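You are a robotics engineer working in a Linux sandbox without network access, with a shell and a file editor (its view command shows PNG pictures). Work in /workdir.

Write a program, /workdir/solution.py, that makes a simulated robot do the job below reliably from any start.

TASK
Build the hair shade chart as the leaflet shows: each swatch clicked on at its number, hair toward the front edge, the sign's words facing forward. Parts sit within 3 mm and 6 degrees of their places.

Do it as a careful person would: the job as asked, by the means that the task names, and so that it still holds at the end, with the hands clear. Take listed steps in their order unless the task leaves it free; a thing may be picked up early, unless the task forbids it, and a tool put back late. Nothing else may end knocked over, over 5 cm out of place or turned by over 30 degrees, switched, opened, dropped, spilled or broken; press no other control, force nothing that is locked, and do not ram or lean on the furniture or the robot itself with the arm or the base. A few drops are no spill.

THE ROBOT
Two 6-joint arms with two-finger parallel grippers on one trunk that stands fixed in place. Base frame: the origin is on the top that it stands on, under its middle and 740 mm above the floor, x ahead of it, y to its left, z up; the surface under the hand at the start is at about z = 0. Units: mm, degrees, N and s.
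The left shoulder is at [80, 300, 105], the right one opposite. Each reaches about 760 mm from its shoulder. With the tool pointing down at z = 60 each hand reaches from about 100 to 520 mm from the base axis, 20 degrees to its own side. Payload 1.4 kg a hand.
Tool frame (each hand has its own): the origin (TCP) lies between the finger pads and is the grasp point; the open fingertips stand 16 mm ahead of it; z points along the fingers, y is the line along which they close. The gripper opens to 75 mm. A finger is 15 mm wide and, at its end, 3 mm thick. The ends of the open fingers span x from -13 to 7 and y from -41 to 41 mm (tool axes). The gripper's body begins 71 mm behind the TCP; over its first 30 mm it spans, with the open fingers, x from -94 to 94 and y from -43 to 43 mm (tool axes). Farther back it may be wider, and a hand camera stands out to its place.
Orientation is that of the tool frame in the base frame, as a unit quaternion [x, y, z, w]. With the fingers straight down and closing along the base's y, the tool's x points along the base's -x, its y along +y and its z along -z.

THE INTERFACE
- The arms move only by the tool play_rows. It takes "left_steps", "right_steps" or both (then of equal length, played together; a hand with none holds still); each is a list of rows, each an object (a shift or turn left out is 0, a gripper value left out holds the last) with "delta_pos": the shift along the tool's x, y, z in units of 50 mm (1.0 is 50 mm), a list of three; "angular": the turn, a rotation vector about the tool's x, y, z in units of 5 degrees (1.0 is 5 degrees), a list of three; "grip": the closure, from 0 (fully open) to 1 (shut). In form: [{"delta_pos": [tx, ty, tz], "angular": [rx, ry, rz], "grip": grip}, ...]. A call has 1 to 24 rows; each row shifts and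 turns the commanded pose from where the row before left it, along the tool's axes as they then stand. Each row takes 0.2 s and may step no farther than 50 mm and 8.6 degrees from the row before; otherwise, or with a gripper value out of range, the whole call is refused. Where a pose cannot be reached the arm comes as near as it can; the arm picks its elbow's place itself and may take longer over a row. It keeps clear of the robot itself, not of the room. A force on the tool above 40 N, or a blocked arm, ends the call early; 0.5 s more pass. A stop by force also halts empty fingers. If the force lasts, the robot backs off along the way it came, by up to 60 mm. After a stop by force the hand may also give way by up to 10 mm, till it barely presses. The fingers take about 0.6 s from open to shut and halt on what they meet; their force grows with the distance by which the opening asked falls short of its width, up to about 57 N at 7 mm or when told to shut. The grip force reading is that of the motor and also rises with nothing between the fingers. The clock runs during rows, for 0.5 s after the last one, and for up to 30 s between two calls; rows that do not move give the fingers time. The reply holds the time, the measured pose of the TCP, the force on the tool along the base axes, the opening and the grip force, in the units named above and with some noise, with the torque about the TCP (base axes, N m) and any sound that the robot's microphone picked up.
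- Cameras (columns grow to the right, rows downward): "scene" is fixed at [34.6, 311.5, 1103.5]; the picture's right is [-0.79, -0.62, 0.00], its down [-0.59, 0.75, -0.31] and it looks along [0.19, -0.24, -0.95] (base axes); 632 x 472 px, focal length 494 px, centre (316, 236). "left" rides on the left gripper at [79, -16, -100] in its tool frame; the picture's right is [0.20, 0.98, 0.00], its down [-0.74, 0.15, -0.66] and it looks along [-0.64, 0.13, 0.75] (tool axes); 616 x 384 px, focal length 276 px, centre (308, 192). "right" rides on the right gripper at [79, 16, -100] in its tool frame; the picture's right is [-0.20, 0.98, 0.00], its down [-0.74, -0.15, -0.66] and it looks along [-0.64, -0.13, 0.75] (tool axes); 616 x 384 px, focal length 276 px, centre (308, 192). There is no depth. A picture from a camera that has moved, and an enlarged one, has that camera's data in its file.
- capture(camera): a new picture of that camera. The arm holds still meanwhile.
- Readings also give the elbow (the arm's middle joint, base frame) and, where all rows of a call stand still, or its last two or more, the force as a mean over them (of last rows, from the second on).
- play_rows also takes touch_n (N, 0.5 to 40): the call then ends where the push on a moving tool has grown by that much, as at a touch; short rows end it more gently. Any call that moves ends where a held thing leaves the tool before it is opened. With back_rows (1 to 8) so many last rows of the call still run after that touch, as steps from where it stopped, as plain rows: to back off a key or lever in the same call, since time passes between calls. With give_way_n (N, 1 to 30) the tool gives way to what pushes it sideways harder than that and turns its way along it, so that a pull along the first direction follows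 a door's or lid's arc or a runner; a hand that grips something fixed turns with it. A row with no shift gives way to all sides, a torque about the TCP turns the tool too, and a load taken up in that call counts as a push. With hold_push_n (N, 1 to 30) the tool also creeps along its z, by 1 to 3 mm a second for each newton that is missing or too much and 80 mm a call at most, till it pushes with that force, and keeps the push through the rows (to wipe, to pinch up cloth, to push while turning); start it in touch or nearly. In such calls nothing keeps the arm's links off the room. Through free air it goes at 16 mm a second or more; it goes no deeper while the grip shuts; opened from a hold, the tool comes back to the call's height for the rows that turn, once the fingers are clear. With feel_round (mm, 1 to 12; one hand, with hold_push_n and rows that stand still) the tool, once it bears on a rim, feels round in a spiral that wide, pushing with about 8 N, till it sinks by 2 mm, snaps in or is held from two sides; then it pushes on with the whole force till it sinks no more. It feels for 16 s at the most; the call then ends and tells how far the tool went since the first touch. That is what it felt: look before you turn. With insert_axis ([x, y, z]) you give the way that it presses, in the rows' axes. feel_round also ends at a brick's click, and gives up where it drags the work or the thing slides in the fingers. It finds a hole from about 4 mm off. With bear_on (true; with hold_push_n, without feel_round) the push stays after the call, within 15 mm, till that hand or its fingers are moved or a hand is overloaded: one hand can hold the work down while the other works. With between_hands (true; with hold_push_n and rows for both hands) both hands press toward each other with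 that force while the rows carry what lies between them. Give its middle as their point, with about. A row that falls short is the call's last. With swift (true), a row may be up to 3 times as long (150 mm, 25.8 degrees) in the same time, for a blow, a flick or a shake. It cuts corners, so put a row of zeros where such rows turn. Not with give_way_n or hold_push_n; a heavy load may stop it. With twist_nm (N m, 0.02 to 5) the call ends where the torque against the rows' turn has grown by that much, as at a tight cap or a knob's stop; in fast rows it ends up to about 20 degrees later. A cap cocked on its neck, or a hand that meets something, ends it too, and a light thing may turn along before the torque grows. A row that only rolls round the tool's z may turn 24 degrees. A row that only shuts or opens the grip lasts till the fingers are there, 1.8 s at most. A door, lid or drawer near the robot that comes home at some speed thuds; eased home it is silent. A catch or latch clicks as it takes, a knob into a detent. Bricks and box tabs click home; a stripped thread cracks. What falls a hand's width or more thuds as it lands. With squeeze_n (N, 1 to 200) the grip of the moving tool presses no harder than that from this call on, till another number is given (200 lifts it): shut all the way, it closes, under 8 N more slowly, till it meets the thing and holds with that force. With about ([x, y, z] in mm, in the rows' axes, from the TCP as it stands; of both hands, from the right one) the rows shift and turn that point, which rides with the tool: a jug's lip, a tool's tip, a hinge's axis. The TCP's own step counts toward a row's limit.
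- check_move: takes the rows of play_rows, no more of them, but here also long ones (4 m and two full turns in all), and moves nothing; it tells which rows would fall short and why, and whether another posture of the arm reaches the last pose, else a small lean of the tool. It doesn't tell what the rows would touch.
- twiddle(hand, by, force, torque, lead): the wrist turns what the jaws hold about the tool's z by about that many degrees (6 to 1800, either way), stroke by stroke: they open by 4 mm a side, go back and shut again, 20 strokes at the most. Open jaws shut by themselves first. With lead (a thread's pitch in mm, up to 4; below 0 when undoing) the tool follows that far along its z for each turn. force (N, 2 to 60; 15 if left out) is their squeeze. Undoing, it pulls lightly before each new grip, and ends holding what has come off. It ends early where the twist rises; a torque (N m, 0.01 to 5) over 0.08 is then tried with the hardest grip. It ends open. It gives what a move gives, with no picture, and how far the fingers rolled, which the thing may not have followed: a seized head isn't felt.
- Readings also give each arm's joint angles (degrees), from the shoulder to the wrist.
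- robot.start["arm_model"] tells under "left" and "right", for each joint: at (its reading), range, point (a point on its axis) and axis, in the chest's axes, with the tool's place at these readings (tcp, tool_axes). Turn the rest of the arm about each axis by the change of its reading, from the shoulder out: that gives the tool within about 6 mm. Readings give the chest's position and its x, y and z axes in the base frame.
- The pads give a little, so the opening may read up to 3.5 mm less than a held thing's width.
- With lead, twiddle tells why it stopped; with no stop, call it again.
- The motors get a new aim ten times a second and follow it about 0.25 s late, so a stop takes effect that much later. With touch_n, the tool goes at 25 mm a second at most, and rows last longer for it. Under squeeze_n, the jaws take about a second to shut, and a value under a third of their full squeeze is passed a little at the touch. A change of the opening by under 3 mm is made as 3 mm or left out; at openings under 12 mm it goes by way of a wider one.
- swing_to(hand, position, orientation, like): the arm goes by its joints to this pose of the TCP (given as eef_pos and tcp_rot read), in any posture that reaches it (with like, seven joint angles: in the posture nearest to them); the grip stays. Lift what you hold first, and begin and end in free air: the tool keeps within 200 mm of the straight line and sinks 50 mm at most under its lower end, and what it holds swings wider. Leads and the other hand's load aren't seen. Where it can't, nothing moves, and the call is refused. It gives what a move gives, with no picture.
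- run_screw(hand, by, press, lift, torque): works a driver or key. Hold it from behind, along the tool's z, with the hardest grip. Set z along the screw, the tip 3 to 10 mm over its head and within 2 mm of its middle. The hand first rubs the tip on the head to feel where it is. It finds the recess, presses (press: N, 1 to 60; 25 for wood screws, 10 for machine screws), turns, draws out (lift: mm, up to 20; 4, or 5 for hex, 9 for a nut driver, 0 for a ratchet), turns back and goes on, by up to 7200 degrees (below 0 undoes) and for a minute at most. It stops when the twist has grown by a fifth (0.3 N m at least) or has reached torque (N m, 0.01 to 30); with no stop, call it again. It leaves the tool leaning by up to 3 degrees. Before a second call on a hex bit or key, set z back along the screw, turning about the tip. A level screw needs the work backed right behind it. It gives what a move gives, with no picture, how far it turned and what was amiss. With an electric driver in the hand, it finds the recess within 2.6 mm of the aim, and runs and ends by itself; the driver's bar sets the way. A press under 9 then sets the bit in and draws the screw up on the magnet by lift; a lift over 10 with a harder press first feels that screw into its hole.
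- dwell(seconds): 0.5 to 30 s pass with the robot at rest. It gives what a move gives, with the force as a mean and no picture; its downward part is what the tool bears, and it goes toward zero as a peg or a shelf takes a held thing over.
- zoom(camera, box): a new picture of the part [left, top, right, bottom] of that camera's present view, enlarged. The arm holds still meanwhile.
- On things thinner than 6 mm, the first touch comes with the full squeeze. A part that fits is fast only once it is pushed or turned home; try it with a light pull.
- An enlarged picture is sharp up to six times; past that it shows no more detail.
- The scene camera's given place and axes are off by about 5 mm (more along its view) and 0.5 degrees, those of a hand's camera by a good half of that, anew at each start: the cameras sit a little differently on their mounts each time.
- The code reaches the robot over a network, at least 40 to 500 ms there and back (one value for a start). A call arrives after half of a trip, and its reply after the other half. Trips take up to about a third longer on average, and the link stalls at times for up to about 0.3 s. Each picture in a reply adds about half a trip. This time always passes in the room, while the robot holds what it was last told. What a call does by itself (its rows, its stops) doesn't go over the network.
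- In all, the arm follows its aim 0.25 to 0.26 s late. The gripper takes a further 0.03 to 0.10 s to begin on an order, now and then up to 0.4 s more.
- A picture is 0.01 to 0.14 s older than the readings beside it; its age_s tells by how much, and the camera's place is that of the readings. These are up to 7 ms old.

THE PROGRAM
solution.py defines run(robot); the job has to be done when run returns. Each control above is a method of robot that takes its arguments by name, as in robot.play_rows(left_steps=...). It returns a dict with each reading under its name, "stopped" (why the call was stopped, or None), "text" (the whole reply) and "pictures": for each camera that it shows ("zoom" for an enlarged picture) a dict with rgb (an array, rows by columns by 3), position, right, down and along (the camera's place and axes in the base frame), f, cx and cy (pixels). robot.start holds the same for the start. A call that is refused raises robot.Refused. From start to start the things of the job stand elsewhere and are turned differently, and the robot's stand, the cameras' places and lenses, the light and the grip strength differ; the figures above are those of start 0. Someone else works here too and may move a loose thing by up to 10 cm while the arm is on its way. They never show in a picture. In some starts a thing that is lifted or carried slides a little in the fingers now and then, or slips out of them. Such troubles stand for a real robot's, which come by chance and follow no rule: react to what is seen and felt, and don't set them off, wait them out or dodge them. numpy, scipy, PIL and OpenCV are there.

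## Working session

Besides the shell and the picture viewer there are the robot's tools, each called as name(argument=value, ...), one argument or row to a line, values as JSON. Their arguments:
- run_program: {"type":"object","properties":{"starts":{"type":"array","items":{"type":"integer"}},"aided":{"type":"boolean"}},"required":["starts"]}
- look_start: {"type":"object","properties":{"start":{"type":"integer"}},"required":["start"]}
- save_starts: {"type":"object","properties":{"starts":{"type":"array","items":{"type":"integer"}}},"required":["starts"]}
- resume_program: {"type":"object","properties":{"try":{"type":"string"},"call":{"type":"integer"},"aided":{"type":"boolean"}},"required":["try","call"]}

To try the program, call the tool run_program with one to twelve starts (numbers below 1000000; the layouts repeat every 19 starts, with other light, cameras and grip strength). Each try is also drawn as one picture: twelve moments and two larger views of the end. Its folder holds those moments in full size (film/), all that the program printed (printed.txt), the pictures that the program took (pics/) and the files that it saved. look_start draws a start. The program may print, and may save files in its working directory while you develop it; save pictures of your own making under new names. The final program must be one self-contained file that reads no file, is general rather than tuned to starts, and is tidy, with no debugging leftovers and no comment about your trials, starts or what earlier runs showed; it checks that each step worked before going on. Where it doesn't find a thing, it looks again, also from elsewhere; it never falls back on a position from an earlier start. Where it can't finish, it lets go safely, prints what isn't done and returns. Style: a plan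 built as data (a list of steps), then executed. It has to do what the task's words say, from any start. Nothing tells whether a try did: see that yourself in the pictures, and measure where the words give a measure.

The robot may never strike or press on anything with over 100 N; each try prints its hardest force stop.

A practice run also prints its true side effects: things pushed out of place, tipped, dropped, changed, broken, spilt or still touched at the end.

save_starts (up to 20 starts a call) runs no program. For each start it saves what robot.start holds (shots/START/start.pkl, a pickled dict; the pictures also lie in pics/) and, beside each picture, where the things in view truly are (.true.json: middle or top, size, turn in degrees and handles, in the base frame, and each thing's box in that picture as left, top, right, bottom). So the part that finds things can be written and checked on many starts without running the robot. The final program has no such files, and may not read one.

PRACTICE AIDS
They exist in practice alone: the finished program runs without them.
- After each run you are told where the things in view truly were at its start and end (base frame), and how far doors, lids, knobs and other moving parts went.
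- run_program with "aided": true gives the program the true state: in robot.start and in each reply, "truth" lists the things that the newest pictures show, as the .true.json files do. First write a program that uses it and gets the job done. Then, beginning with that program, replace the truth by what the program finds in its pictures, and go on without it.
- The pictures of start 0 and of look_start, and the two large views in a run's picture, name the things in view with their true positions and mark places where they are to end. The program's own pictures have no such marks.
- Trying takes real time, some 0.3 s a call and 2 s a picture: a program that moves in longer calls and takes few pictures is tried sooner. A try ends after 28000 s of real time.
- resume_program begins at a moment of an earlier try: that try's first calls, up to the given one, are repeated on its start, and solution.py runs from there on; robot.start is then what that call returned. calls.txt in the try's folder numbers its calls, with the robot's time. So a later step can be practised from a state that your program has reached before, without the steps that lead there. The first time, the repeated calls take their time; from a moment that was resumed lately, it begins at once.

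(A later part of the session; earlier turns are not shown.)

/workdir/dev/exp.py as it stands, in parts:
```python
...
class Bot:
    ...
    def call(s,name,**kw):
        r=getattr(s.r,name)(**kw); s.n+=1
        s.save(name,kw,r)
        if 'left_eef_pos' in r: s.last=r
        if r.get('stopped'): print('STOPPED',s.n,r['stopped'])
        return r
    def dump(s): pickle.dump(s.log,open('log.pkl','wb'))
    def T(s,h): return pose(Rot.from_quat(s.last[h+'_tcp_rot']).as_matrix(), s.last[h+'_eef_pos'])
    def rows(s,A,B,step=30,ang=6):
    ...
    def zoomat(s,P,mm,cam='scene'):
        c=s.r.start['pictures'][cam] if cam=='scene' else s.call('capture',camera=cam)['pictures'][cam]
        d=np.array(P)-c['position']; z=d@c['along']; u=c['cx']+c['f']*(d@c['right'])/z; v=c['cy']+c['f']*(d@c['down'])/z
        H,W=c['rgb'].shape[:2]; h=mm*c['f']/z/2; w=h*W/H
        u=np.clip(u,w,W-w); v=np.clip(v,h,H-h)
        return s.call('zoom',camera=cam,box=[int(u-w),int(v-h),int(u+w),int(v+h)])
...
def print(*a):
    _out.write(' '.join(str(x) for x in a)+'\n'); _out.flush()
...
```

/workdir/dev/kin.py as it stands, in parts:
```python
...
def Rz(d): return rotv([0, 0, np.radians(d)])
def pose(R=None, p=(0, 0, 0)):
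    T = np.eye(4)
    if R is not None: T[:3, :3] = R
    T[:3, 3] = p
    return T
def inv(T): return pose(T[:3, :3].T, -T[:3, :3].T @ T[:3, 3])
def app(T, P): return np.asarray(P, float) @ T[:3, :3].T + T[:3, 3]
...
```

View /workdir/v/b.png

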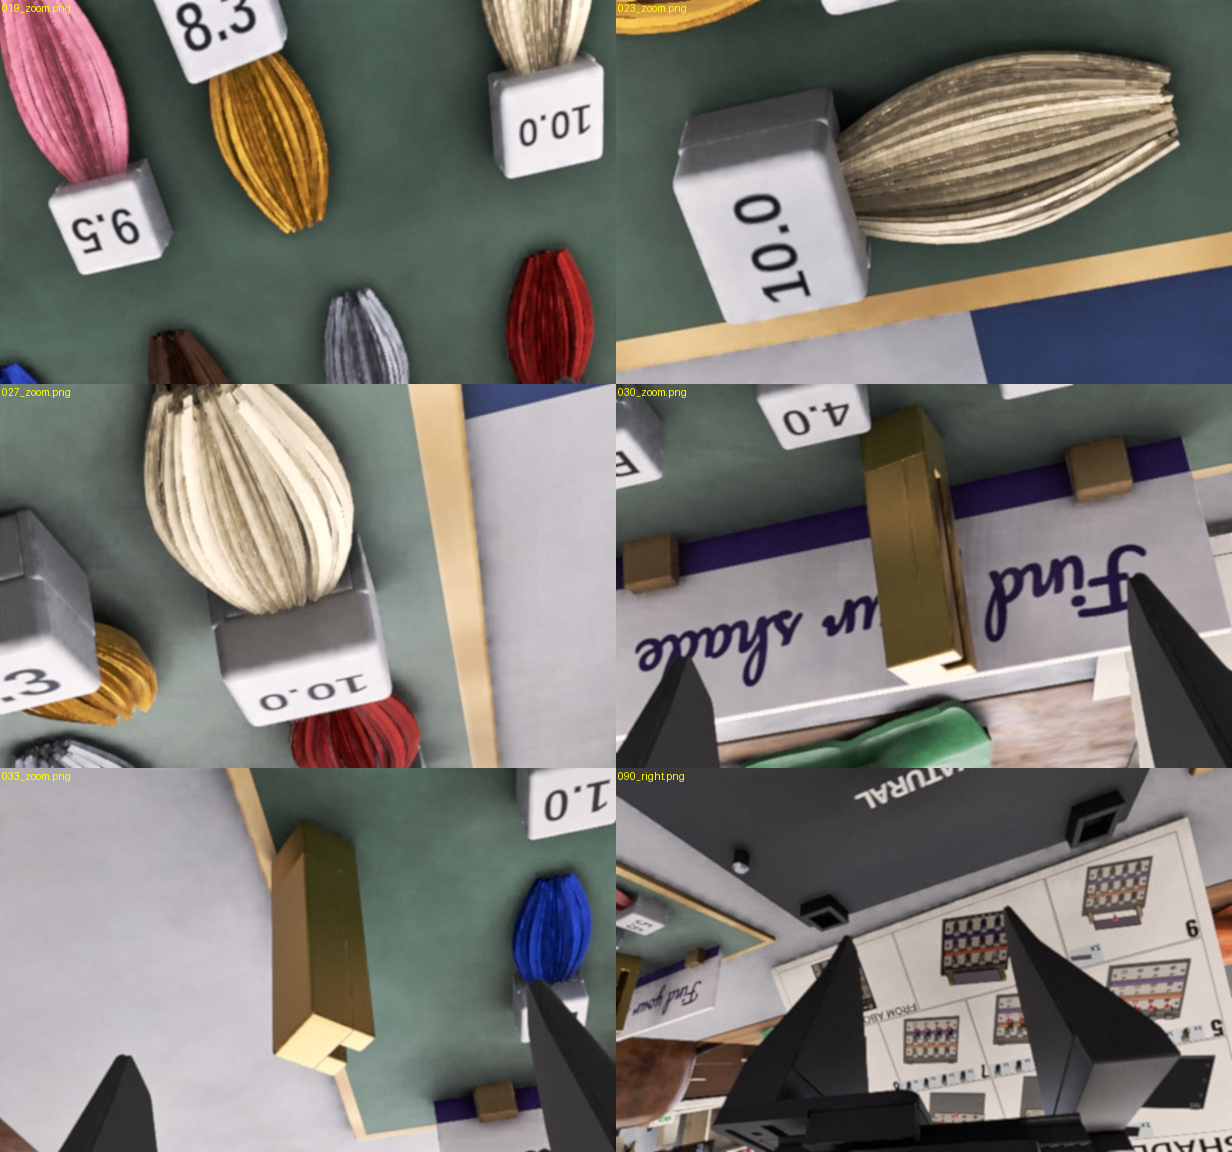

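View /workdir/v/a.png

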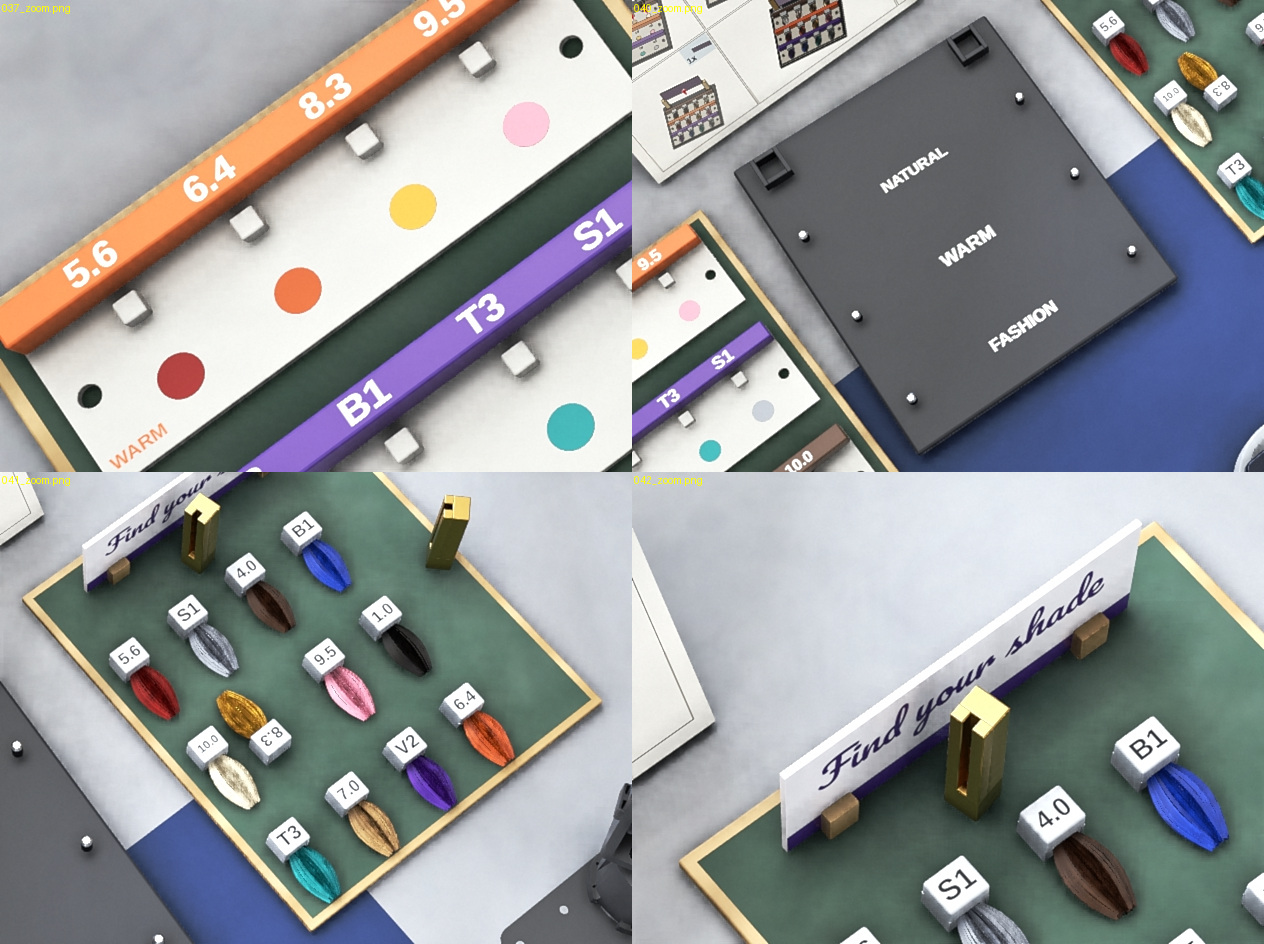

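```bash
cd /workdir && cat > dev/vu.py <<'EOF'
from kin import *
import cv2, json, glob, pickle
np.set_printoptions(precision=2,suppress=True,linewidth=170)
def loadpic(f):
    f=f[:-4] if f.endswith('.png') else f
    p=json.load(open(f+'.json')); p={k:np.array(v) if isinstance(v,list) else v for k,v in p.items()}
    p['rgb']=cv2.imread(f+'.png')[:,:,::-1].copy(); return p
def camT(p):
    U,_,V=np.linalg.svd(np.c_[p['right'],p['down'],p['along']]); return pose(U@V,p['position'])
def proj(p,P,T=None):
    Q=app(inv(camT(p) if T is None else T),P); return Q[...,:2]/Q[...,2:]*p['f']+[p['cx'],p['cy']]
def rect(p,F,xr,yr,s,grid=10,T=None):
    xs=np.arange(xr[1],xr[0],-1/s); ys=np.arange(yr[1],yr[0],-1/s)
    X,Y=np.meshgrid(xs,ys,indexing='ij')
    uv=proj(p,app(F,np.stack([X,Y,0*X],-1)),T).astype(np.float32)-0.5
    im=cv2.remap(p['rgb'],uv[...,0],uv[...,1],cv2.INTER_CUBIC)
    if grid:
        o=im.copy()
        for x in range(-1000,1000,grid):
            if xr[0]<x<xr[1]: r=int(round((xr[1]-x)*s)); cv2.line(o,(0,r),(9999,r),(0,255,255)); cv2.putText(im,str(x),(0,r),0,.35,(255,0,0));cv2.putText(o,str(x),(0,r),0,.35,(255,0,0))
            if yr[0]<x<yr[1]: r=int(round((yr[1]-x)*s)); cv2.line(o,(r,0),(r,9999),(0,255,255)); cv2.putText(im,str(x),(r,10),0,.35,(255,0,0));cv2.putText(o,str(x),(r,10),0,.35,(255,0,0))
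        im=cv2.addWeighted(im,.7,o,.3,0)
    return im
def save(im,n='a'): cv2.imwrite(f'/workdir/v/{n}.png',np.ascontiguousarray(im[:,:,::-1]) if im.ndim==3 else im)
def tile(ims,cols):
    h=max(i.shape[0] for i in ims); w=max(i.shape[1] for i in ims)
    M=np.zeros((h*((len(ims)+cols-1)//cols),w*cols,3),np.uint8)
    for k,i in enumerate(ims): M[k//cols*h:k//cols*h+i.shape[0],k%cols*w:k%cols*w+i.shape[1]]=i if i.ndim==3 else i[...,None]
    return M
EOF
cd dev && python3 -c "
from vu import *
P='../runs/004_start4/pics/'
a=rect(loadpic(P+'037_zoom'),pose(None,[443,380,10]),(-50,60),(-130,130),4)
b=rect(loadpic(P+'040_zoom'),pose(Rz(-4),[345,85,15]),(-160,170),(-150,150),2,20)
c=rect(loadpic(P+'042_zoom'),pose(Rz(0),[385,-238,23]),(-35,50),(-25,25),7.6,5)
save(np.vstack([a,tile([np.hstack([b[:646],c[:646]]),a],1)[:646]]))
"
```

```text
(no output)
```

View /workdir/v/a.png

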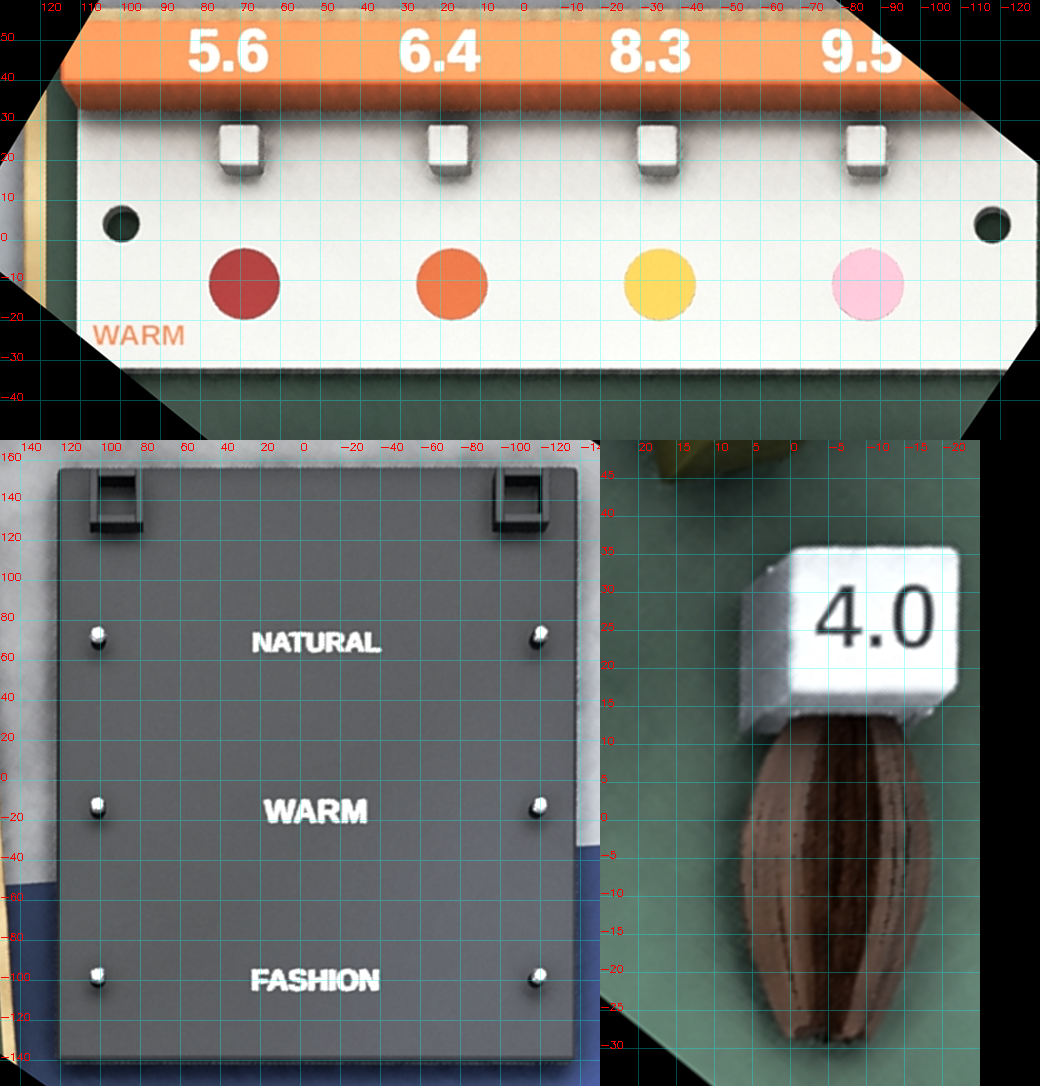

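```bash
cd /workdir && mkdir -p src && cat > src/a_geom.py <<'EOF'
import base64
import itertools
import zlib

import cv2
import numpy as np
from scipy.optimize import linear_sum_assignment
from scipy.spatial.transform import Rotation

# ---------------------------------------------------------------- rigid motions (mm, degrees)


def rotv(v):
    """Rotation matrix of a rotation vector in radians."""
    v = np.asarray(v, float)
    a = np.sqrt(v @ v)
    if a < 1e-12:
        return np.eye(3)
    x, y, z = v / a
    K = np.array([[0, -z, y], [z, 0, -x], [-y, x, 0]])
    return np.eye(3) + np.sin(a) * K + (1 - np.cos(a)) * K @ K


def logr(R):
    return Rotation.from_matrix(R[:3, :3]).as_rotvec()


def Rx(deg):
    return rotv([np.radians(deg), 0, 0])


def Ry(deg):
    return rotv([0, np.radians(deg), 0])


def Rz(deg):
    return rotv([0, 0, np.radians(deg)])


def pose(R=None, p=(0, 0, 0)):
    T = np.eye(4)
    if R is not None:
        T[:3, :3] = R
    T[:3, 3] = p
    return T


def shift(x=0.0, y=0.0, z=0.0):
    return pose(None, (x, y, z))


def inv(T):
    return pose(T[:3, :3].T, -T[:3, :3].T @ T[:3, 3])


def app(T, P):
    return np.asarray(P, float) @ T[:3, :3].T + T[:3, 3]


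def norm(v):
    return np.linalg.norm(v, axis=-1)


def unit(v):
    return v / np.maximum(np.linalg.norm(v, axis=-1, keepdims=True), 1e-9)


def wrap(deg):
    return (deg + 180) % 360 - 180


def yaw_of(T):
    return np.degrees(np.arctan2(T[1, 0] - T[0, 1], T[0, 0] + T[1, 1]))


def tilt_of(T):
    return np.degrees(np.arccos(np.clip(T[2, 2], -1, 1)))


def gap(A, B):
    """Distance and angle between two poses."""
    return norm(A[:3, 3] - B[:3, 3]), np.degrees(norm(logr(inv(A) @ B)))


def from_twist(x):
    """Pose of six numbers: a shift and a rotation vector in degrees."""
    return pose(rotv(np.radians(x[3:])), x[:3])


def to_twist(T):
    return np.r_[T[:3, 3], np.degrees(logr(T))]


def between(A, B, s):
    return pose(A[:3, :3] @ rotv(s * logr(inv(A) @ B)), A[:3, 3] + s * (B[:3, 3] - A[:3, 3]))


def grid(*axes):
    return np.stack(np.meshgrid(*axes, indexing="ij"), -1).reshape(-1, len(axes)).astype(float)


DOWN = np.diag([-1.0, 1.0, -1.0])

EOF
cat > src/b_shapes.py <<'EOF'

# ---------------------------------------------------------------- shapes of the parts
# A part's frame has x toward the chart's back, y to its left and z up from its underside.


class Shape:
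    """Boxes (x0, x1, y0, y1, z0, z1) and level circles (x, y, z, r), with points on their edges.

    Soft boxes hide and obstruct like the others but have no edges to look for.
    """

    def __init__(self, boxes, circles=(), soft=(), step=3.0, bevel=0.6):
        self.boxes = np.array(list(boxes) + list(soft), float).reshape(-1, 3, 2)
        self.lo, self.hi = self.boxes[:, :, 0].min(0), self.boxes[:, :, 1].max(0)
        self.corners = grid(*np.c_[self.lo, self.hi])
        eye, rows = np.eye(3), []
        for box in self.boxes[:len(boxes)]:
            for a, i, j in itertools.product(range(3), range(2), range(2)):
                b, c = (a + 1) % 3, (a + 2) % 3
                lo, hi = box[a, 0] + 1.2, box[a, 1] - 1.2
                count = max(1, round(min((hi - lo) / step, 9 * np.sqrt(abs(hi - lo)) / step)))
                for s in lo + (hi - lo) * (np.arange(count) + 0.5) / count:
                    point = s * eye[a] + box[b, i] * eye[b] + box[c, j] * eye[c]
                    n1, n2 = (2 * i - 1) * eye[b], (2 * j - 1) * eye[c]
                    full = [self.holds(point + 0.2 * d, len(boxes)) for d in (n1 - n2, n2 - n1, n1 + n2)]
                    if not any(full):
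                        rows.append(np.r_[point - bevel * (n1 + n2), eye[a], n1, n2, bevel])
        for x, y, z, r in circles:
            for a in np.linspace(0, 2 * np.pi, max(12, round(6 * r / step)), endpoint=False):
                c, s = np.cos(a), np.sin(a)
                rows.append(np.r_[x + r * c, y + r * s, z, -s, c, 0, eye[2], eye[2], 0])
        self.edges = np.array(rows).reshape(-1, 13)

    def holds(self, point, count):
        boxes = self.boxes[:count]
        return bool(((point > boxes[:, :, 0]) & (point < boxes[:, :, 1])).all(1).any())

    def outline(self, eye):
        """Points and directions of the edges that face an eye, all in the shape's frame."""
        P, D, N1, N2, r = np.split(self.edges, [3, 6, 9, 12], axis=1)
        ray = unit(eye - P)
        f1, f2 = (ray * N1).sum(1), (ray * N2).sum(1)
        mid, side = unit(N1 + N2), unit(np.cross(ray, D))
        side *= np.sign((side * mid).sum(1))[:, None]
        crease = np.minimum(f1, f2) > 0
        P = P + r * np.where(crease[:, None], mid, side)
        seen = np.where(crease, np.minimum(f1, f2) > 0.08, np.maximum(f1, f2) > 0)
        return P[seen], D[seen], (P + 0.9 * mid)[seen]

    def hides(self, eye, P, grow=0.0):
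        """Which points lie behind or within the shape, seen from an eye."""
        d = eye - P
        d = 1 / np.where(np.abs(d) < 1e-9, 1e-9, d)[:, None]
        a = (self.boxes[:, :, 0] - grow - P[:, None]) * d
        b = (self.boxes[:, :, 1] + grow - P[:, None]) * d
        near, far = np.minimum(a, b).max(2), np.maximum(a, b).min(2)
        return ((near < far) & (far > 0) & (near < 1)).any(1)

    def distance(self, P):
        """Signed distance of points to the shape."""
        d = np.maximum(self.boxes[:, :, 0] - P[:, None], P[:, None] - self.boxes[:, :, 1])
        return (norm(np.maximum(d, 0)) + np.minimum(d.max(2), 0)).min(1)


def block(x, y, dx, dy, z0, z1):
    return (x - dx / 2, x + dx / 2, y - dy / 2, y + dy / 2, z0, z1)


def frame_of(x, y, dx, dy, wall, z0, z1):
    """The four walls of a rectangular rim."""
    return ([block(x + s * (dx - wall) / 2, y, wall, dy, z0, z1) for s in (-1, 1)]
            + [block(x, y + s * (dy - wall) / 2, dx - 2 * wall, wall, z0, z1) for s in (-1, 1)])

EOF
cat > src/c_view.py <<'EOF'

# ---------------------------------------------------------------- pictures and edge fitting


class View:
    """One picture with its camera's pose T and a mask of what the robot itself covers."""

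    BINS = 8

    def __init__(self, pic):
        self.rgb = np.ascontiguousarray(pic["rgb"], np.uint8)
        self.f, self.c = float(pic["f"]), np.array([pic["cx"], pic["cy"]], float) - 0.5
        U, _, V = np.linalg.svd(np.c_[pic["right"], pic["down"], pic["along"]])
        self.T = pose(U @ V, pic["position"])
        self.size = np.array(self.rgb.shape[1::-1])
        self.covered = np.zeros(self.rgb.shape[:2], np.uint8)
        self.soft = cv2.GaussianBlur(self.rgb.astype(np.float32), (0, 0), 0.7)
        self._edge_maps = None

    def project(self, P):
        Q = app(inv(self.T), P)
        return Q[..., :2] / np.maximum(Q[..., 2:], 1e-3) * self.f + self.c

    def onto(self, uv, z):
        """Where pixels meet the level plane at height z."""
        uv = (np.asarray(uv, float) - self.c) / self.f
        d = np.concatenate([uv, np.ones_like(uv[..., :1])], -1) @ self.T[:3, :3].T
        return self.T[:3, 3] + d * (z - self.T[2, 3]) / d[..., 2:]

    def shows(self, uv, border=3):
        inside = ((uv > border) & (uv < self.size - 1 - border)).all(-1)
        ij = np.clip(np.rint(uv), 0, self.size - 1).astype(int)
        return inside & (self.covered[ij[..., 1], ij[..., 0]] == 0)

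    def cover(self, P, grow=3):
        """Masks the convex hull of some points."""
        hull = cv2.convexHull(np.clip(self.project(P), -2e4, 2e4).astype(np.int32))
        cv2.fillConvexPoly(self.covered, hull, 1)
        cv2.polylines(self.covered, [hull], True, 1, max(1, int(2 * grow)))

    def colours(self, uv):
        flat = np.clip(uv, -1e4, 1e4).astype(np.float32).reshape(-1, 2)
        count = len(flat)
        flat = np.resize(flat, (count // 1000 + 1, 1000, 2))
        out = cv2.remap(self.soft, flat, None, cv2.INTER_LINEAR, borderMode=cv2.BORDER_REPLICATE)
        return out.reshape(-1, 3)[:count].reshape(uv.shape[:-1] + (3,))

    def edge_maps(self):
        """For each direction, every pixel's distance to the nearest edge of that direction."""
        if self._edge_maps is None:
            image = 12 * np.sqrt(cv2.GaussianBlur(self.soft, (0, 0), 0.9) + 12)
            gx, gy = cv2.Sobel(image, cv2.CV_32F, 1, 0), cv2.Sobel(image, cv2.CV_32F, 0, 1)
            best = (gx ** 2 + gy ** 2).argmax(2)[..., None]
            gx, gy = (np.take_along_axis(g, best, 2)[..., 0] for g in (gx, gy))
            thin = cv2.Canny((8 * gx).astype(np.int16), (8 * gy).astype(np.int16), 90, 170, L2gradient=True) > 0
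            angle = np.arctan2(gy, gx) / np.pi * self.BINS
            half = self.BINS / 2
            self._edge_maps = np.stack([
                cv2.distanceTransform((~(thin & (np.abs((angle - k + half) % self.BINS - half) < 1.1))).astype(np.uint8),
                                      cv2.DIST_L2, 3) for k in range(self.BINS)])
        return self._edge_maps

    def outline(self, parts, blockers=()):
        """Edge points and directions of (shape, pose) pairs that nothing hides."""
        eye, found = self.T[:3, 3], []
        for shape, T in parts:
            P, D, Q = shape.outline(app(inv(T), eye))
            found.append(np.c_[app(T, P), D @ T[:3, :3].T, app(T, Q)])
        E = np.vstack(found)
        E = E[(np.abs(self.project(E[:, :3]) - self.size / 2) < self.size / 2 + 60).all(1)]
        for group, grow in ((parts, 0.0), (blockers, 1.5)):
            for shape, T in group:
                E = E[~shape.hides(app(inv(T), eye), app(inv(T), E[:, 6:]), grow)]
        return E[:, :3], E[:, 3:6]

    def normals(self, P, D):
        uv = self.project(P)
        along = unit(self.project(P + 0.1 * D) - uv)
        return uv, along[..., ::-1] * [-1, 1]

    def crossings(self, uv, normal, reach):
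        """Offsets and strengths (0 to 1) of the edges met along each point's normal."""
        steps = np.arange(-reach - 2, reach + 3.0)
        along = normal[:, ::-1] * [1, -1]
        at = (uv[:, None, None] + steps[:, None, None] * normal[:, None, None]
              + np.array([-1.5, 0, 1.5])[:, None] * along[:, None, None])
        profile = self.colours(at).mean(2)
        slope = norm(profile[:, 2:] - profile[:, :-2])
        a, b, c = slope[:, :-2], slope[:, 1:-1], slope[:, 2:]
        peak = (b > a) & (b >= c)
        offset = steps[2:-2] + np.where(peak, 0.5 * (a - c) / np.minimum(a - 2 * b + c, -1e-6), 0)
        level = b ** 2 / (profile[:, 2:-2].mean(2) + 12)
        return offset, peak * (level > 0.25) * level / (level + 1.5)


class Fit:
    """How far some parts must be moved (a world motion) to lie on the edges of the pictures."""

    def __init__(self, move, twist, score, count, cov):
        self.move, self.twist, self.score, self.count, self.cov = move, twist, score, count, cov


def refine(views, outlines, frame, sigma, twist, widths=(4.0, 2.5, 1.5, 1.0, 0.8)):
    """Draws outlines onto edges. The twist is taken in the frame and held near zero by sigma."""
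    prior, back = np.diag(1 / np.maximum(sigma, 1e-3) ** 2), inv(frame)
    twist, H, hits, count = np.array(twist, float), prior, 0.0, 0
    for width in widths:
        move, rows = frame @ from_twist(twist) @ back, []
        centre = app(move, frame[:3, 3])
        for view, (P, D) in zip(views, outlines):
            P = app(move, P)
            uv, normal = view.normals(P, D @ move[:3, :3].T)
            ok = view.shows(uv)
            if ok.sum() < 4:
                continue
            P, uv, normal = P[ok], uv[ok], normal[ok]
            Q = app(inv(view.T), P)
            pull = np.c_[normal, -(normal * Q[:, :2]).sum(1) / Q[:, 2]] * view.f / Q[:, 2:] @ view.T[:3, :3].T
            J = np.c_[pull @ frame[:3, :3], np.radians(np.cross(P - centre, pull) @ frame[:3, :3])]
            rows.append((J, *view.crossings(uv, normal, int(2.5 * width + 1))))
        if not rows:
            return Fit(np.eye(4), np.zeros(6), 0.0, 0, np.linalg.inv(prior))
        J, offset, strength = (np.concatenate(column) for column in zip(*rows))
        step, index = np.zeros(6), np.arange(len(J))
        for _ in range(4):
            miss = offset - (J @ step)[:, None]
            weight = strength * np.exp(-0.5 * (miss / width) ** 2)
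            pick = weight.argmax(1)
            w = weight[index, pick] / (1.5 * width) ** 2
            H = J.T @ (J * w[:, None]) + prior
            step = np.linalg.solve(H, J.T @ (w * offset[index, pick]) - prior @ twist)
        twist += step
        hits, count = weight[index, pick].sum(), len(J)
    return Fit(frame @ from_twist(twist) @ back, twist, hits / max(count, 1), count, np.linalg.inv(H))


def fit(views, parts, frame, sigma, blockers=(), tries=1500, keep=6):
    """Searches the motions that sigma allows for the one that best lays the parts on the edges."""
    sigma, back = np.array(sigma, float), inv(frame)
    outlines = [view.outline(parts, blockers) for view in views]
    rng = np.random.default_rng(0)
    probes = []
    for view, (P, D) in zip(views, outlines):
        uv, normal = view.normals(P, D)
        some = rng.permutation(np.flatnonzero(view.shows(uv)))[:160]
        bins = np.rint(np.arctan2(normal[some, 1], normal[some, 0]) / np.pi * View.BINS).astype(int) % View.BINS
        probes.append((view, app(back, P[some]), bins))

    def rate(twists, width):
        turns = Rotation.from_rotvec(twists[:, 3:], degrees=True).as_matrix()
        total = np.zeros(len(twists))
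        for view, P, bins in probes:
            uv = view.project(app(frame, P @ turns.transpose(0, 2, 1) + twists[:, None, :3]))
            ij = np.clip(np.rint(uv), 0, view.size - 1).astype(int)
            near = np.maximum(0, 1 - view.edge_maps()[bins, ij[..., 1], ij[..., 0]] / width)
            total += np.where(view.shows(uv), near, 0.2).sum(1)
        return total

    seeds = [np.zeros(6)]
    if tries:
        twists = rng.normal(size=(tries, 6)) * sigma
        twists = twists[np.argsort(-rate(twists, 10))[:3 * keep]]
        for spread, width in ((0.4, 8), (0.25, 6), (0.15, 4)):
            brood = twists[:, None] + spread * sigma * rng.normal(size=(len(twists), 30, 6))
            brood[:, 0] = twists
            marks = rate(brood.reshape(-1, 6), width).reshape(len(twists), -1)
            twists = brood[np.arange(len(twists)), marks.argmax(1)][np.argsort(-marks.max(1))]
        seeds += list(twists[:keep])
    fits = [refine(views, outlines, frame, sigma, seed) for seed in seeds]
    most = max(f.count for f in fits)
    best = max(fits, key=lambda f: (f.score * f.count + 0.25 * (most - f.count)) / max(most, 1)
               - 0.002 * ((f.twist / np.maximum(sigma, 1e-3)) ** 2).sum())
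    moved = [(shape, best.move @ T) for shape, T in parts]
    outlines = [(app(inv(best.move), P), D @ best.move[:3, :3])
                for P, D in (view.outline(moved, blockers) for view in views)]
    return refine(views, outlines, frame, sigma, best.twist, (2.0, 1.2, 0.8, 0.8))

EOF
cat > dev/lib.py <<'EOF'
import glob, json, pickle, time, sys, os
for _f in sorted(glob.glob('/workdir/src/*.py')): exec(compile(open(_f).read(),_f,'exec'))
np.set_printoptions(precision=2,suppress=True,linewidth=170)
def loadpic(f):
    f=f[:-4] if f.endswith('.png') else f
    p=json.load(open(f+'.json')); p={k:np.array(v) if isinstance(v,list) else v for k,v in p.items()}
    p['rgb']=cv2.imread(f+'.png')[:,:,::-1].copy(); return p
def save(im,n='a'): cv2.imwrite(f'/workdir/v/{n}.png',np.ascontiguousarray(im[:,:,::-1]) if im.ndim==3 else im)
def tile(ims,cols):
    h=max(i.shape[0] for i in ims); w=max(i.shape[1] for i in ims)
    M=np.zeros((h*((len(ims)+cols-1)//cols),w*cols,3),np.uint8)
    for k,i in enumerate(ims): M[k//cols*h:k//cols*h+i.shape[0],k%cols*w:k%cols*w+i.shape[1]]=i if i.ndim==3 else i[...,None]
    return M
def draw(v,parts,blockers=(),s=1,im=None,col=(0,255,0),text=None):
    if im is None:
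        im=v.rgb.copy(); im[v.covered>0]=im[v.covered>0]//2+np.array([40,0,0],np.uint8)
        im=cv2.resize(im,None,fx=s,fy=s,interpolation=cv2.INTER_CUBIC if s>1 else cv2.INTER_AREA)
    if parts:
        P,D=v.outline(parts,blockers); uv=v.project(P)
        for u in uv[v.shows(uv)]: cv2.circle(im,tuple(int(x) for x in np.rint(((u+.5)*s-.5)*16)),12,col,-1,cv2.LINE_AA,4)
    if text: cv2.putText(im,text,(3,12),0,.45,(255,255,0))
    return im
def rect(v,F,xr,yr,s):
    X,Y=np.meshgrid(np.arange(xr[1],xr[0],-1/s),np.arange(yr[1],yr[0],-1/s),indexing='ij')
    return v.colours(v.project(app(F,np.stack([X,Y,0*X],-1)))).astype(np.uint8)
def runpics(run):
    """(call, name, kw, readings, picture file) for each picture of a run that saved log.pkl"""
    d=glob.glob(f'/workdir/runs/{run:03d}_*')[0]
    log=pickle.load(open(d+'/log.pkl','rb'))
    fs=sorted([f for f in glob.glob(d+'/pics/*.png') if not os.path.basename(f).startswith('000_')],key=lambda f:int(os.path.basename(f).split('_')[0]))
    out=[];last=None
    for n,name,kw,e in log:
        if 'left_eef_pos' in e: last=e
        if name in('capture','zoom') and len(out)<len(fs): out.append((n,name,kw,last,fs[len(out)]))
    return out,log
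def readT(e,h): return pose(Rotation.from_quat(e[h+'_tcp_rot']).as_matrix(),e[h+'_eef_pos'])
EOF
cat > dev/t1.py <<'EOF'
from lib import *
def mkbase(top=14,pinz=24,pr=3.5,px=-24,pp=85,sx=130,sy=100,so=26,wall=3.5,sz=29):
    return Shape([block(0,0,296,260,0,top)]+sum([frame_of(sx,y,so,so,wall,top,sz) for y in(-sy,sy)],[]),[(px+i*pp,y,pinz,pr) for i in(-1,0,1) for y in(-109,109)])
if __name__=='__main__':
    B=mkbase(); TB=pose(Rz(-4),[345,85,0])
    pics,log=runpics(4); ims=[]
    for n,name,kw,e,f in pics[-32:]:
        v=View(loadpic(f)); h=kw['camera']; T=readT(e,h)
        t=time.time()
        r=fit([v],[(B,TB)],v.T,[6,6,6,2.5,2.5,2.5],tries=6000,keep=10)
        v.T=inv(r.move)@v.T
        print(n,h,round(r.score,2),r.count,to_twist(inv(T)@inv(r.move)@T),round(time.time()-t,2))
        ims.append(draw(v,[(B,TB)],text=str(n)))
    save(tile(ims[0:3]+ims[16:19],2))
EOF
cd dev && python3 t1.py
```

```text
40 left 0.57 182 [-2.69 -2.32 -8.5  -0.   -2.82  2.27] 0.46
42 left 0.58 149 [ 3.5  -4.68 -3.61  1.63 -1.06  1.06] 0.43
44 left 0.58 145 [-6.91 -4.71 -8.96 -0.15 -0.46  0.35] 0.37
46 left 0.56 262 [-1.55 -5.57 -8.53 -0.94 -2.35  1.56] 0.41
48 left 0.57 229 [  6.04  -8.85 -11.77   0.8   -1.1    0.1 ] 0.42
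50 left 0.59 225 [-7.75 -1.03 -6.55  1.2  -0.45  2.37] 0.49
52 left 0.6 206 [  6.81 -11.3   -4.14  -0.01  -1.9    0.17] 0.38
54 left 0.6 249 [ 0.78 -5.05 -7.67 -0.41 -2.76  2.31] 0.42
56 left 0.55 247 [ 6.52 -4.91 -8.98  1.9  -1.39  1.82] 0.44
58 left 0.5 265 [ 6.33 -6.83 -7.81  1.25 -2.29  0.82] 0.41
60 left 0.59 255 [  0.05  -9.47 -11.04  -1.8   -2.94   1.4 ] 0.35
62 left 0.55 232 [  1.46  -8.66 -12.71   0.36  -1.46   0.24] 0.38
64 left 0.61 206 [ -7.28  -8.4  -10.85   0.7    2.24   1.95] 0.39
66 left 0.57 125 [-3.68 -5.36  7.9   1.83 -1.14  0.39] 0.38
68 left 0.64 185 [  7.75  -5.14 -11.66   1.54  -1.56   1.01] 0.42
70 left 0.62 153 [ 3.06 -5.78 -6.45  0.68 -2.66  0.53] 0.3
75 right 0.49 212 [ 1.97  6.68  0.99  0.15 -1.22  1.07] 0.39
77 right 0.4 280 [ 0.67  2.71  5.06  0.03 -2.42  0.97] 0.47
79 right 0.5 206 [-4.68  1.54  3.4  -1.45  0.24  0.77] 0.44
81 right 0.56 155 [-1.97 -1.4   5.7  -0.92 -1.46  1.29] 0.34
83 right 0.55 218 [-0.5   4.86  1.18  0.03 -0.72  1.93] 0.42
85 right 0.55 282 [ 0.64  3.63  5.11  0.99 -2.03  0.49] 0.46
87 right 0.5 196 [ 0.37  3.65  1.66 -0.41 -0.58 -0.34] 0.45
89 right 0.45 235 [-1.23  0.43  2.42  0.08 -0.83 -0.79] 0.45
91 right 0.49 215 [-2.75  1.52  3.59 -0.49 -0.58  0.04] 0.47
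93 right 0.57 150 [ 8.24  3.89  3.66 -0.08 -3.11  0.16] 0.43
95 right 0.55 257 [-1.14  4.92  3.97  0.9  -2.18  1.13] 0.48
97 right 0.57 216 [ 0.01  4.03  1.48  0.18 -0.38  1.86] 0.46
99 right 0.44 367 [-1.04  4.45  3.01  2.42 -1.42  0.82] 0.5
101 right 0.57 241 [-1.17  4.35  0.98  0.06 -1.57  0.75] 0.46
103 right 0.49 177 [-3.07  3.85  2.46  0.38 -1.53  1.03] 0.42
105 right 0.54 240 [ 1.07  4.19  2.43 -0.39 -1.61  1.19] 0.46
```

View /workdir/v/a.png

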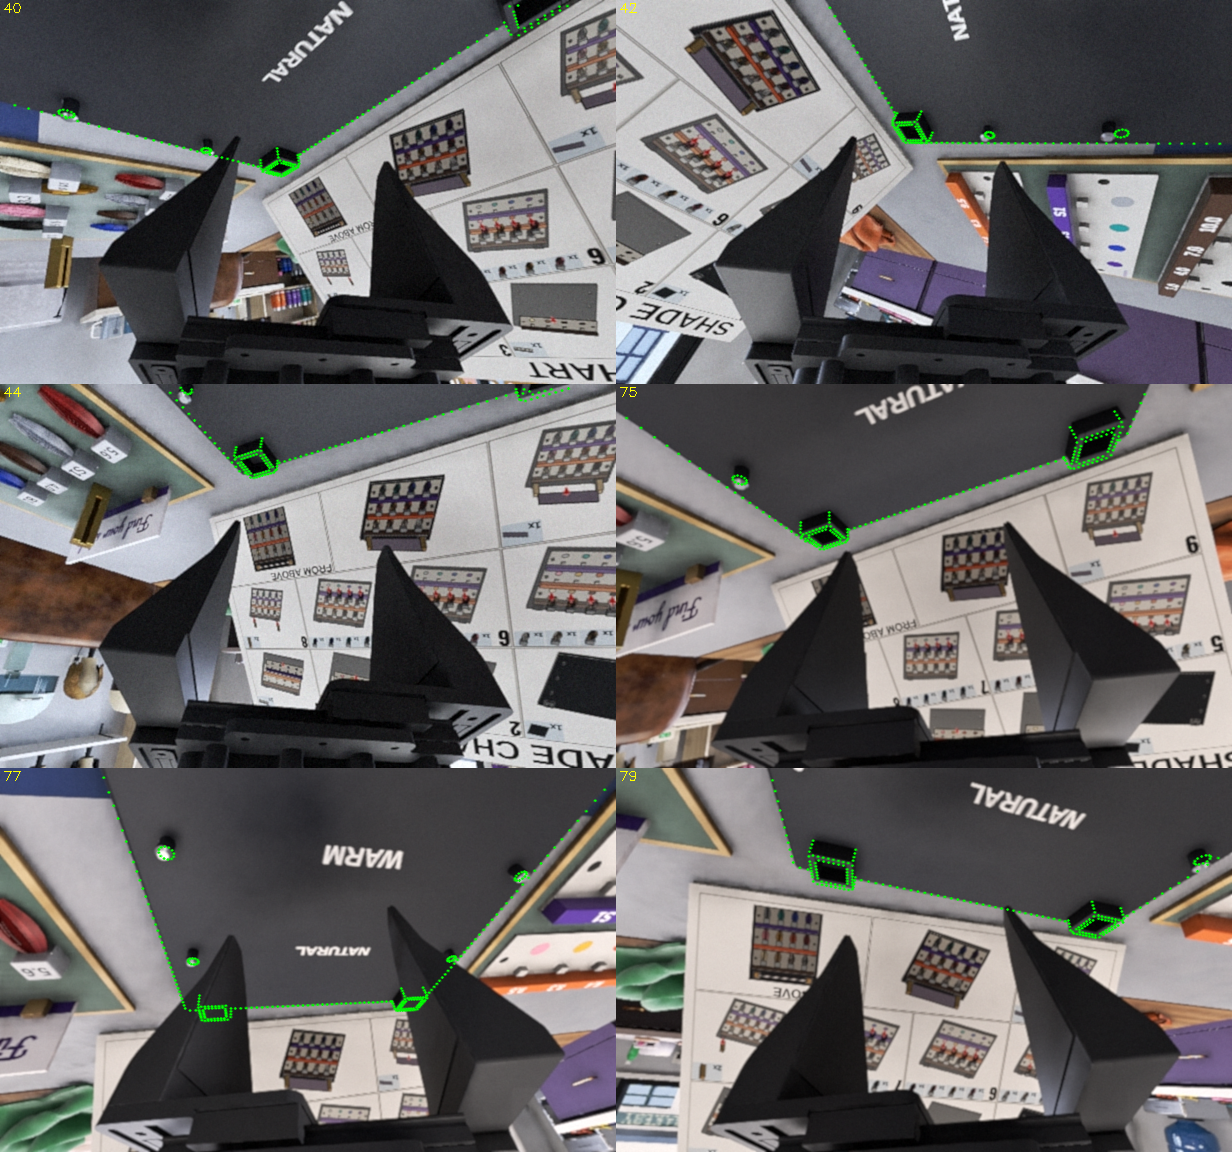

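```bash
cd /workdir/dev && cat > t2.py <<'EOF'
from lib import *
pics,log=runpics(4); ims=[]
for h in ['left','right']:
    S=[(View(loadpic(f)),e) for n,name,kw,e,f in pics if name=='capture' and kw['camera']==h]
    v,e=S[-1]; C=inv(readT(e,h))@v.T
    Cs=np.mean([inv(readT(e,h))@v.T for v,e in S],0); print(h,np.round(Cs,4).tolist())
    v.soft=np.mean([x.rgb for x,_ in S],0).astype(np.float32); v.soft=255*(v.soft/255)**.6; v.T=C
    for y in(-37.5,37.5):
        F=np.eye(4); F[:3,:3]=np.c_[[0,0,1],[1,0,0],[0,1,0]]; F[1,3]=y
        im=rect(v,F,(-80,25),(-35,35),4).copy()
        for z in range(-80,25,10): cv2.line(im,(0,(25-z)*4),(999,(25-z)*4),(0,255,0) if z==0 else (0,120,120))
        for x in range(-30,35,10): cv2.line(im,((35-x)*4,0),((35-x)*4,999),(0,255,0) if x==0 else (0,120,120))
        ims.append(im)
save(tile(ims,4))
EOF
python3 t2.py
cat > calib.py <<'EOF'
from lib import *
def calibrate(mk,par,steps,views,rounds=4,sig=[8,8,8,3,3,3]):
    """views: list of (view,T) ; adjusts view.T and par"""
    def total(par,commit=False):
        S=mk(**par); tot=0
        for v,T in views:
            r=refine([v],[v.outline([(S,T)])],v.T,np.array(sig,float),np.zeros(6),(3,2,1.2,.8,.7))
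            tot+=r.score
            if commit: v.T=inv(r.move)@v.T
        return tot/len(views)
    for it in range(rounds):
        for k,s in steps.items():
            c=[par[k]+d*s*0.55**it for d in(-2,-1,0,1,2)]
            sc=[total({**par,k:x}) for x in c]; par[k]=round(c[int(np.argmax(sc))],2); best=total(par,True)
        print(it,round(best,3),par,flush=True)
        if it<2:
            S=mk(**par)
            for v,T in views: r=fit([v],[(S,T)],v.T,[5,5,5,1.5,1.5,1.5]); v.T=inv(r.move)@v.T
    return par
EOF
cat > t3.py <<'EOF'
from calib import *
from t1 import mkbase
TB=pose(Rz(-4),[345,85,0]); pics,log=runpics(4); V=[]
par=dict(top=11,pinz=22,pr=3.5,px=-24,pp=85,sx=130,sy=100,so=26,wall=3.5,sz=29)
B=mkbase(**par)
for n,name,kw,e,f in pics[-32:]+[p for p in pics if '040_' in p[4]]*4:
    v=View(loadpic(f)); h=kw['camera']
    r=fit([v],[(B,TB)],v.T,[6,6,6,2.5,2.5,2.5] if h!='scene' else [5,5,8,.5,.5,.5],tries=6000,keep=10); v.T=inv(r.move)@v.T; V.append((v,TB))
calibrate(mkbase,par,dict(top=1.5,pinz=1.5,pr=.4,px=.5,pp=.5,sx=.7,sy=.5,so=.7,wall=.4),V)
pickle.dump([v.T for v,_ in V],open('t3.pkl','wb'))
EOF
time python3 t3.py
```

```text
left [[0.2027, -0.7378, -0.6439, 78.3912], [0.9792, 0.1533, 0.1326, -16.7861], [0.0009, -0.6574, 0.7536, -99.1229], [0.0, 0.0, 0.0, 1.0]]
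right [[-0.2034, -0.7379, -0.6435, 78.3502], [0.9791, -0.1533, -0.1337, 15.5151], [0.0001, -0.6573, 0.7537, -100.0421], [0.0, 0.0, 0.0, 1.0]]
0 0.573 {'top': 14.0, 'pinz': 25.0, 'pr': 3.1, 'px': -25.0, 'pp': 85.0, 'sx': 128.6, 'sy': 99.5, 'so': 24.6, 'wall': 3.9, 'sz': 29}
1 0.626 {'top': 14.82, 'pinz': 26.65, 'pr': 3.32, 'px': -25.0, 'pp': 84.72, 'sx': 128.22, 'sy': 98.95, 'so': 25.37, 'wall': 4.12, 'sz': 29}
2 0.321 {'top': 15.27, 'pinz': 27.56, 'pr': 3.08, 'px': -24.7, 'pp': 84.57, 'sx': 128.01, 'sy': 99.25, 'so': 25.79, 'wall': 4.36, 'sz': 29}
numpy/linalg/_linalg.py:2828: RuntimeWarning: overflow encountered in multiply
  s = (x.conj() * x).real
/workdir/src/c_view.py:108: RuntimeWarning: overflow encountered in matmul
  move, rows = frame @ from_twist(twist) @ back, []
/workdir/src/a_geom.py:57: RuntimeWarning: overflow encountered in matmul
  return np.asarray(P, float) @ T[:3, :3].T + T[:3, 3]
/workdir/src/a_geom.py:57: RuntimeWarning: invalid value encountered in add
  return np.asarray(P, float) @ T[:3, :3].T + T[:3, 3]
/workdir/src/c_view.py:118: RuntimeWarning: invalid value encountered in divide
  pull = np.c_[normal, -(normal * Q[:, :2]).sum(1) / Q[:, 2]] * view.f / Q[:, 2:] @ view.T[:3, :3].T
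/workdir/src/c_view.py:32: RuntimeWarning: invalid value encountered in cast
  ij = np.clip(np.rint(uv), 0, self.size - 1).astype(int)
Traceback (most recent call last):
  File "/workdir/dev/t3.py", line 9, in <module>
    calibrate(mkbase,par,dict(top=1.5,pinz=1.5,pr=.4,px=.5,pp=.5,sx=.7,sy=.5,so=.7,wall=.4),V)
    ~~~~~~~~~^^^^^^^^^^^^^^^^^^^^^^^^^^^^^^^^^^^^^^^^^^^^^^^^^^^^^^^^^^^^^^^^^^^^^^^^^^^^^^^^^
  File "/workdir/dev/calib.py", line 14, in calibrate
    sc=[total({**par,k:x}) for x in c]; par[k]=round(c[int(np.argmax(sc))],2); best=total(par,True)
        ~~~~~^^^^^^^^^^^^^
  File "/workdir/dev/calib.py", line 7, in total
    r=refine([v],[v.outline([(S,T)])],v.T,np.array(sig,float),np.zeros(6),(3,2,1.2,.8,.7))
  File "/workdir/src/c_view.py", line 113, in refine
    ok = view.shows(uv)
  File "/workdir/src/c_view.py", line 33, in shows
    return inside & (self.covered[ij[..., 1], ij[..., 0]] == 0)
                     ~~~~~~~~~~~~^^^^^^^^^^^^^^^^^^^^^^^^
IndexError: index -9223372036854775808 is out of bounds for axis 0 with size 384

real	1m49.667s
user	1m48.778s
sys	0m1.014s
```

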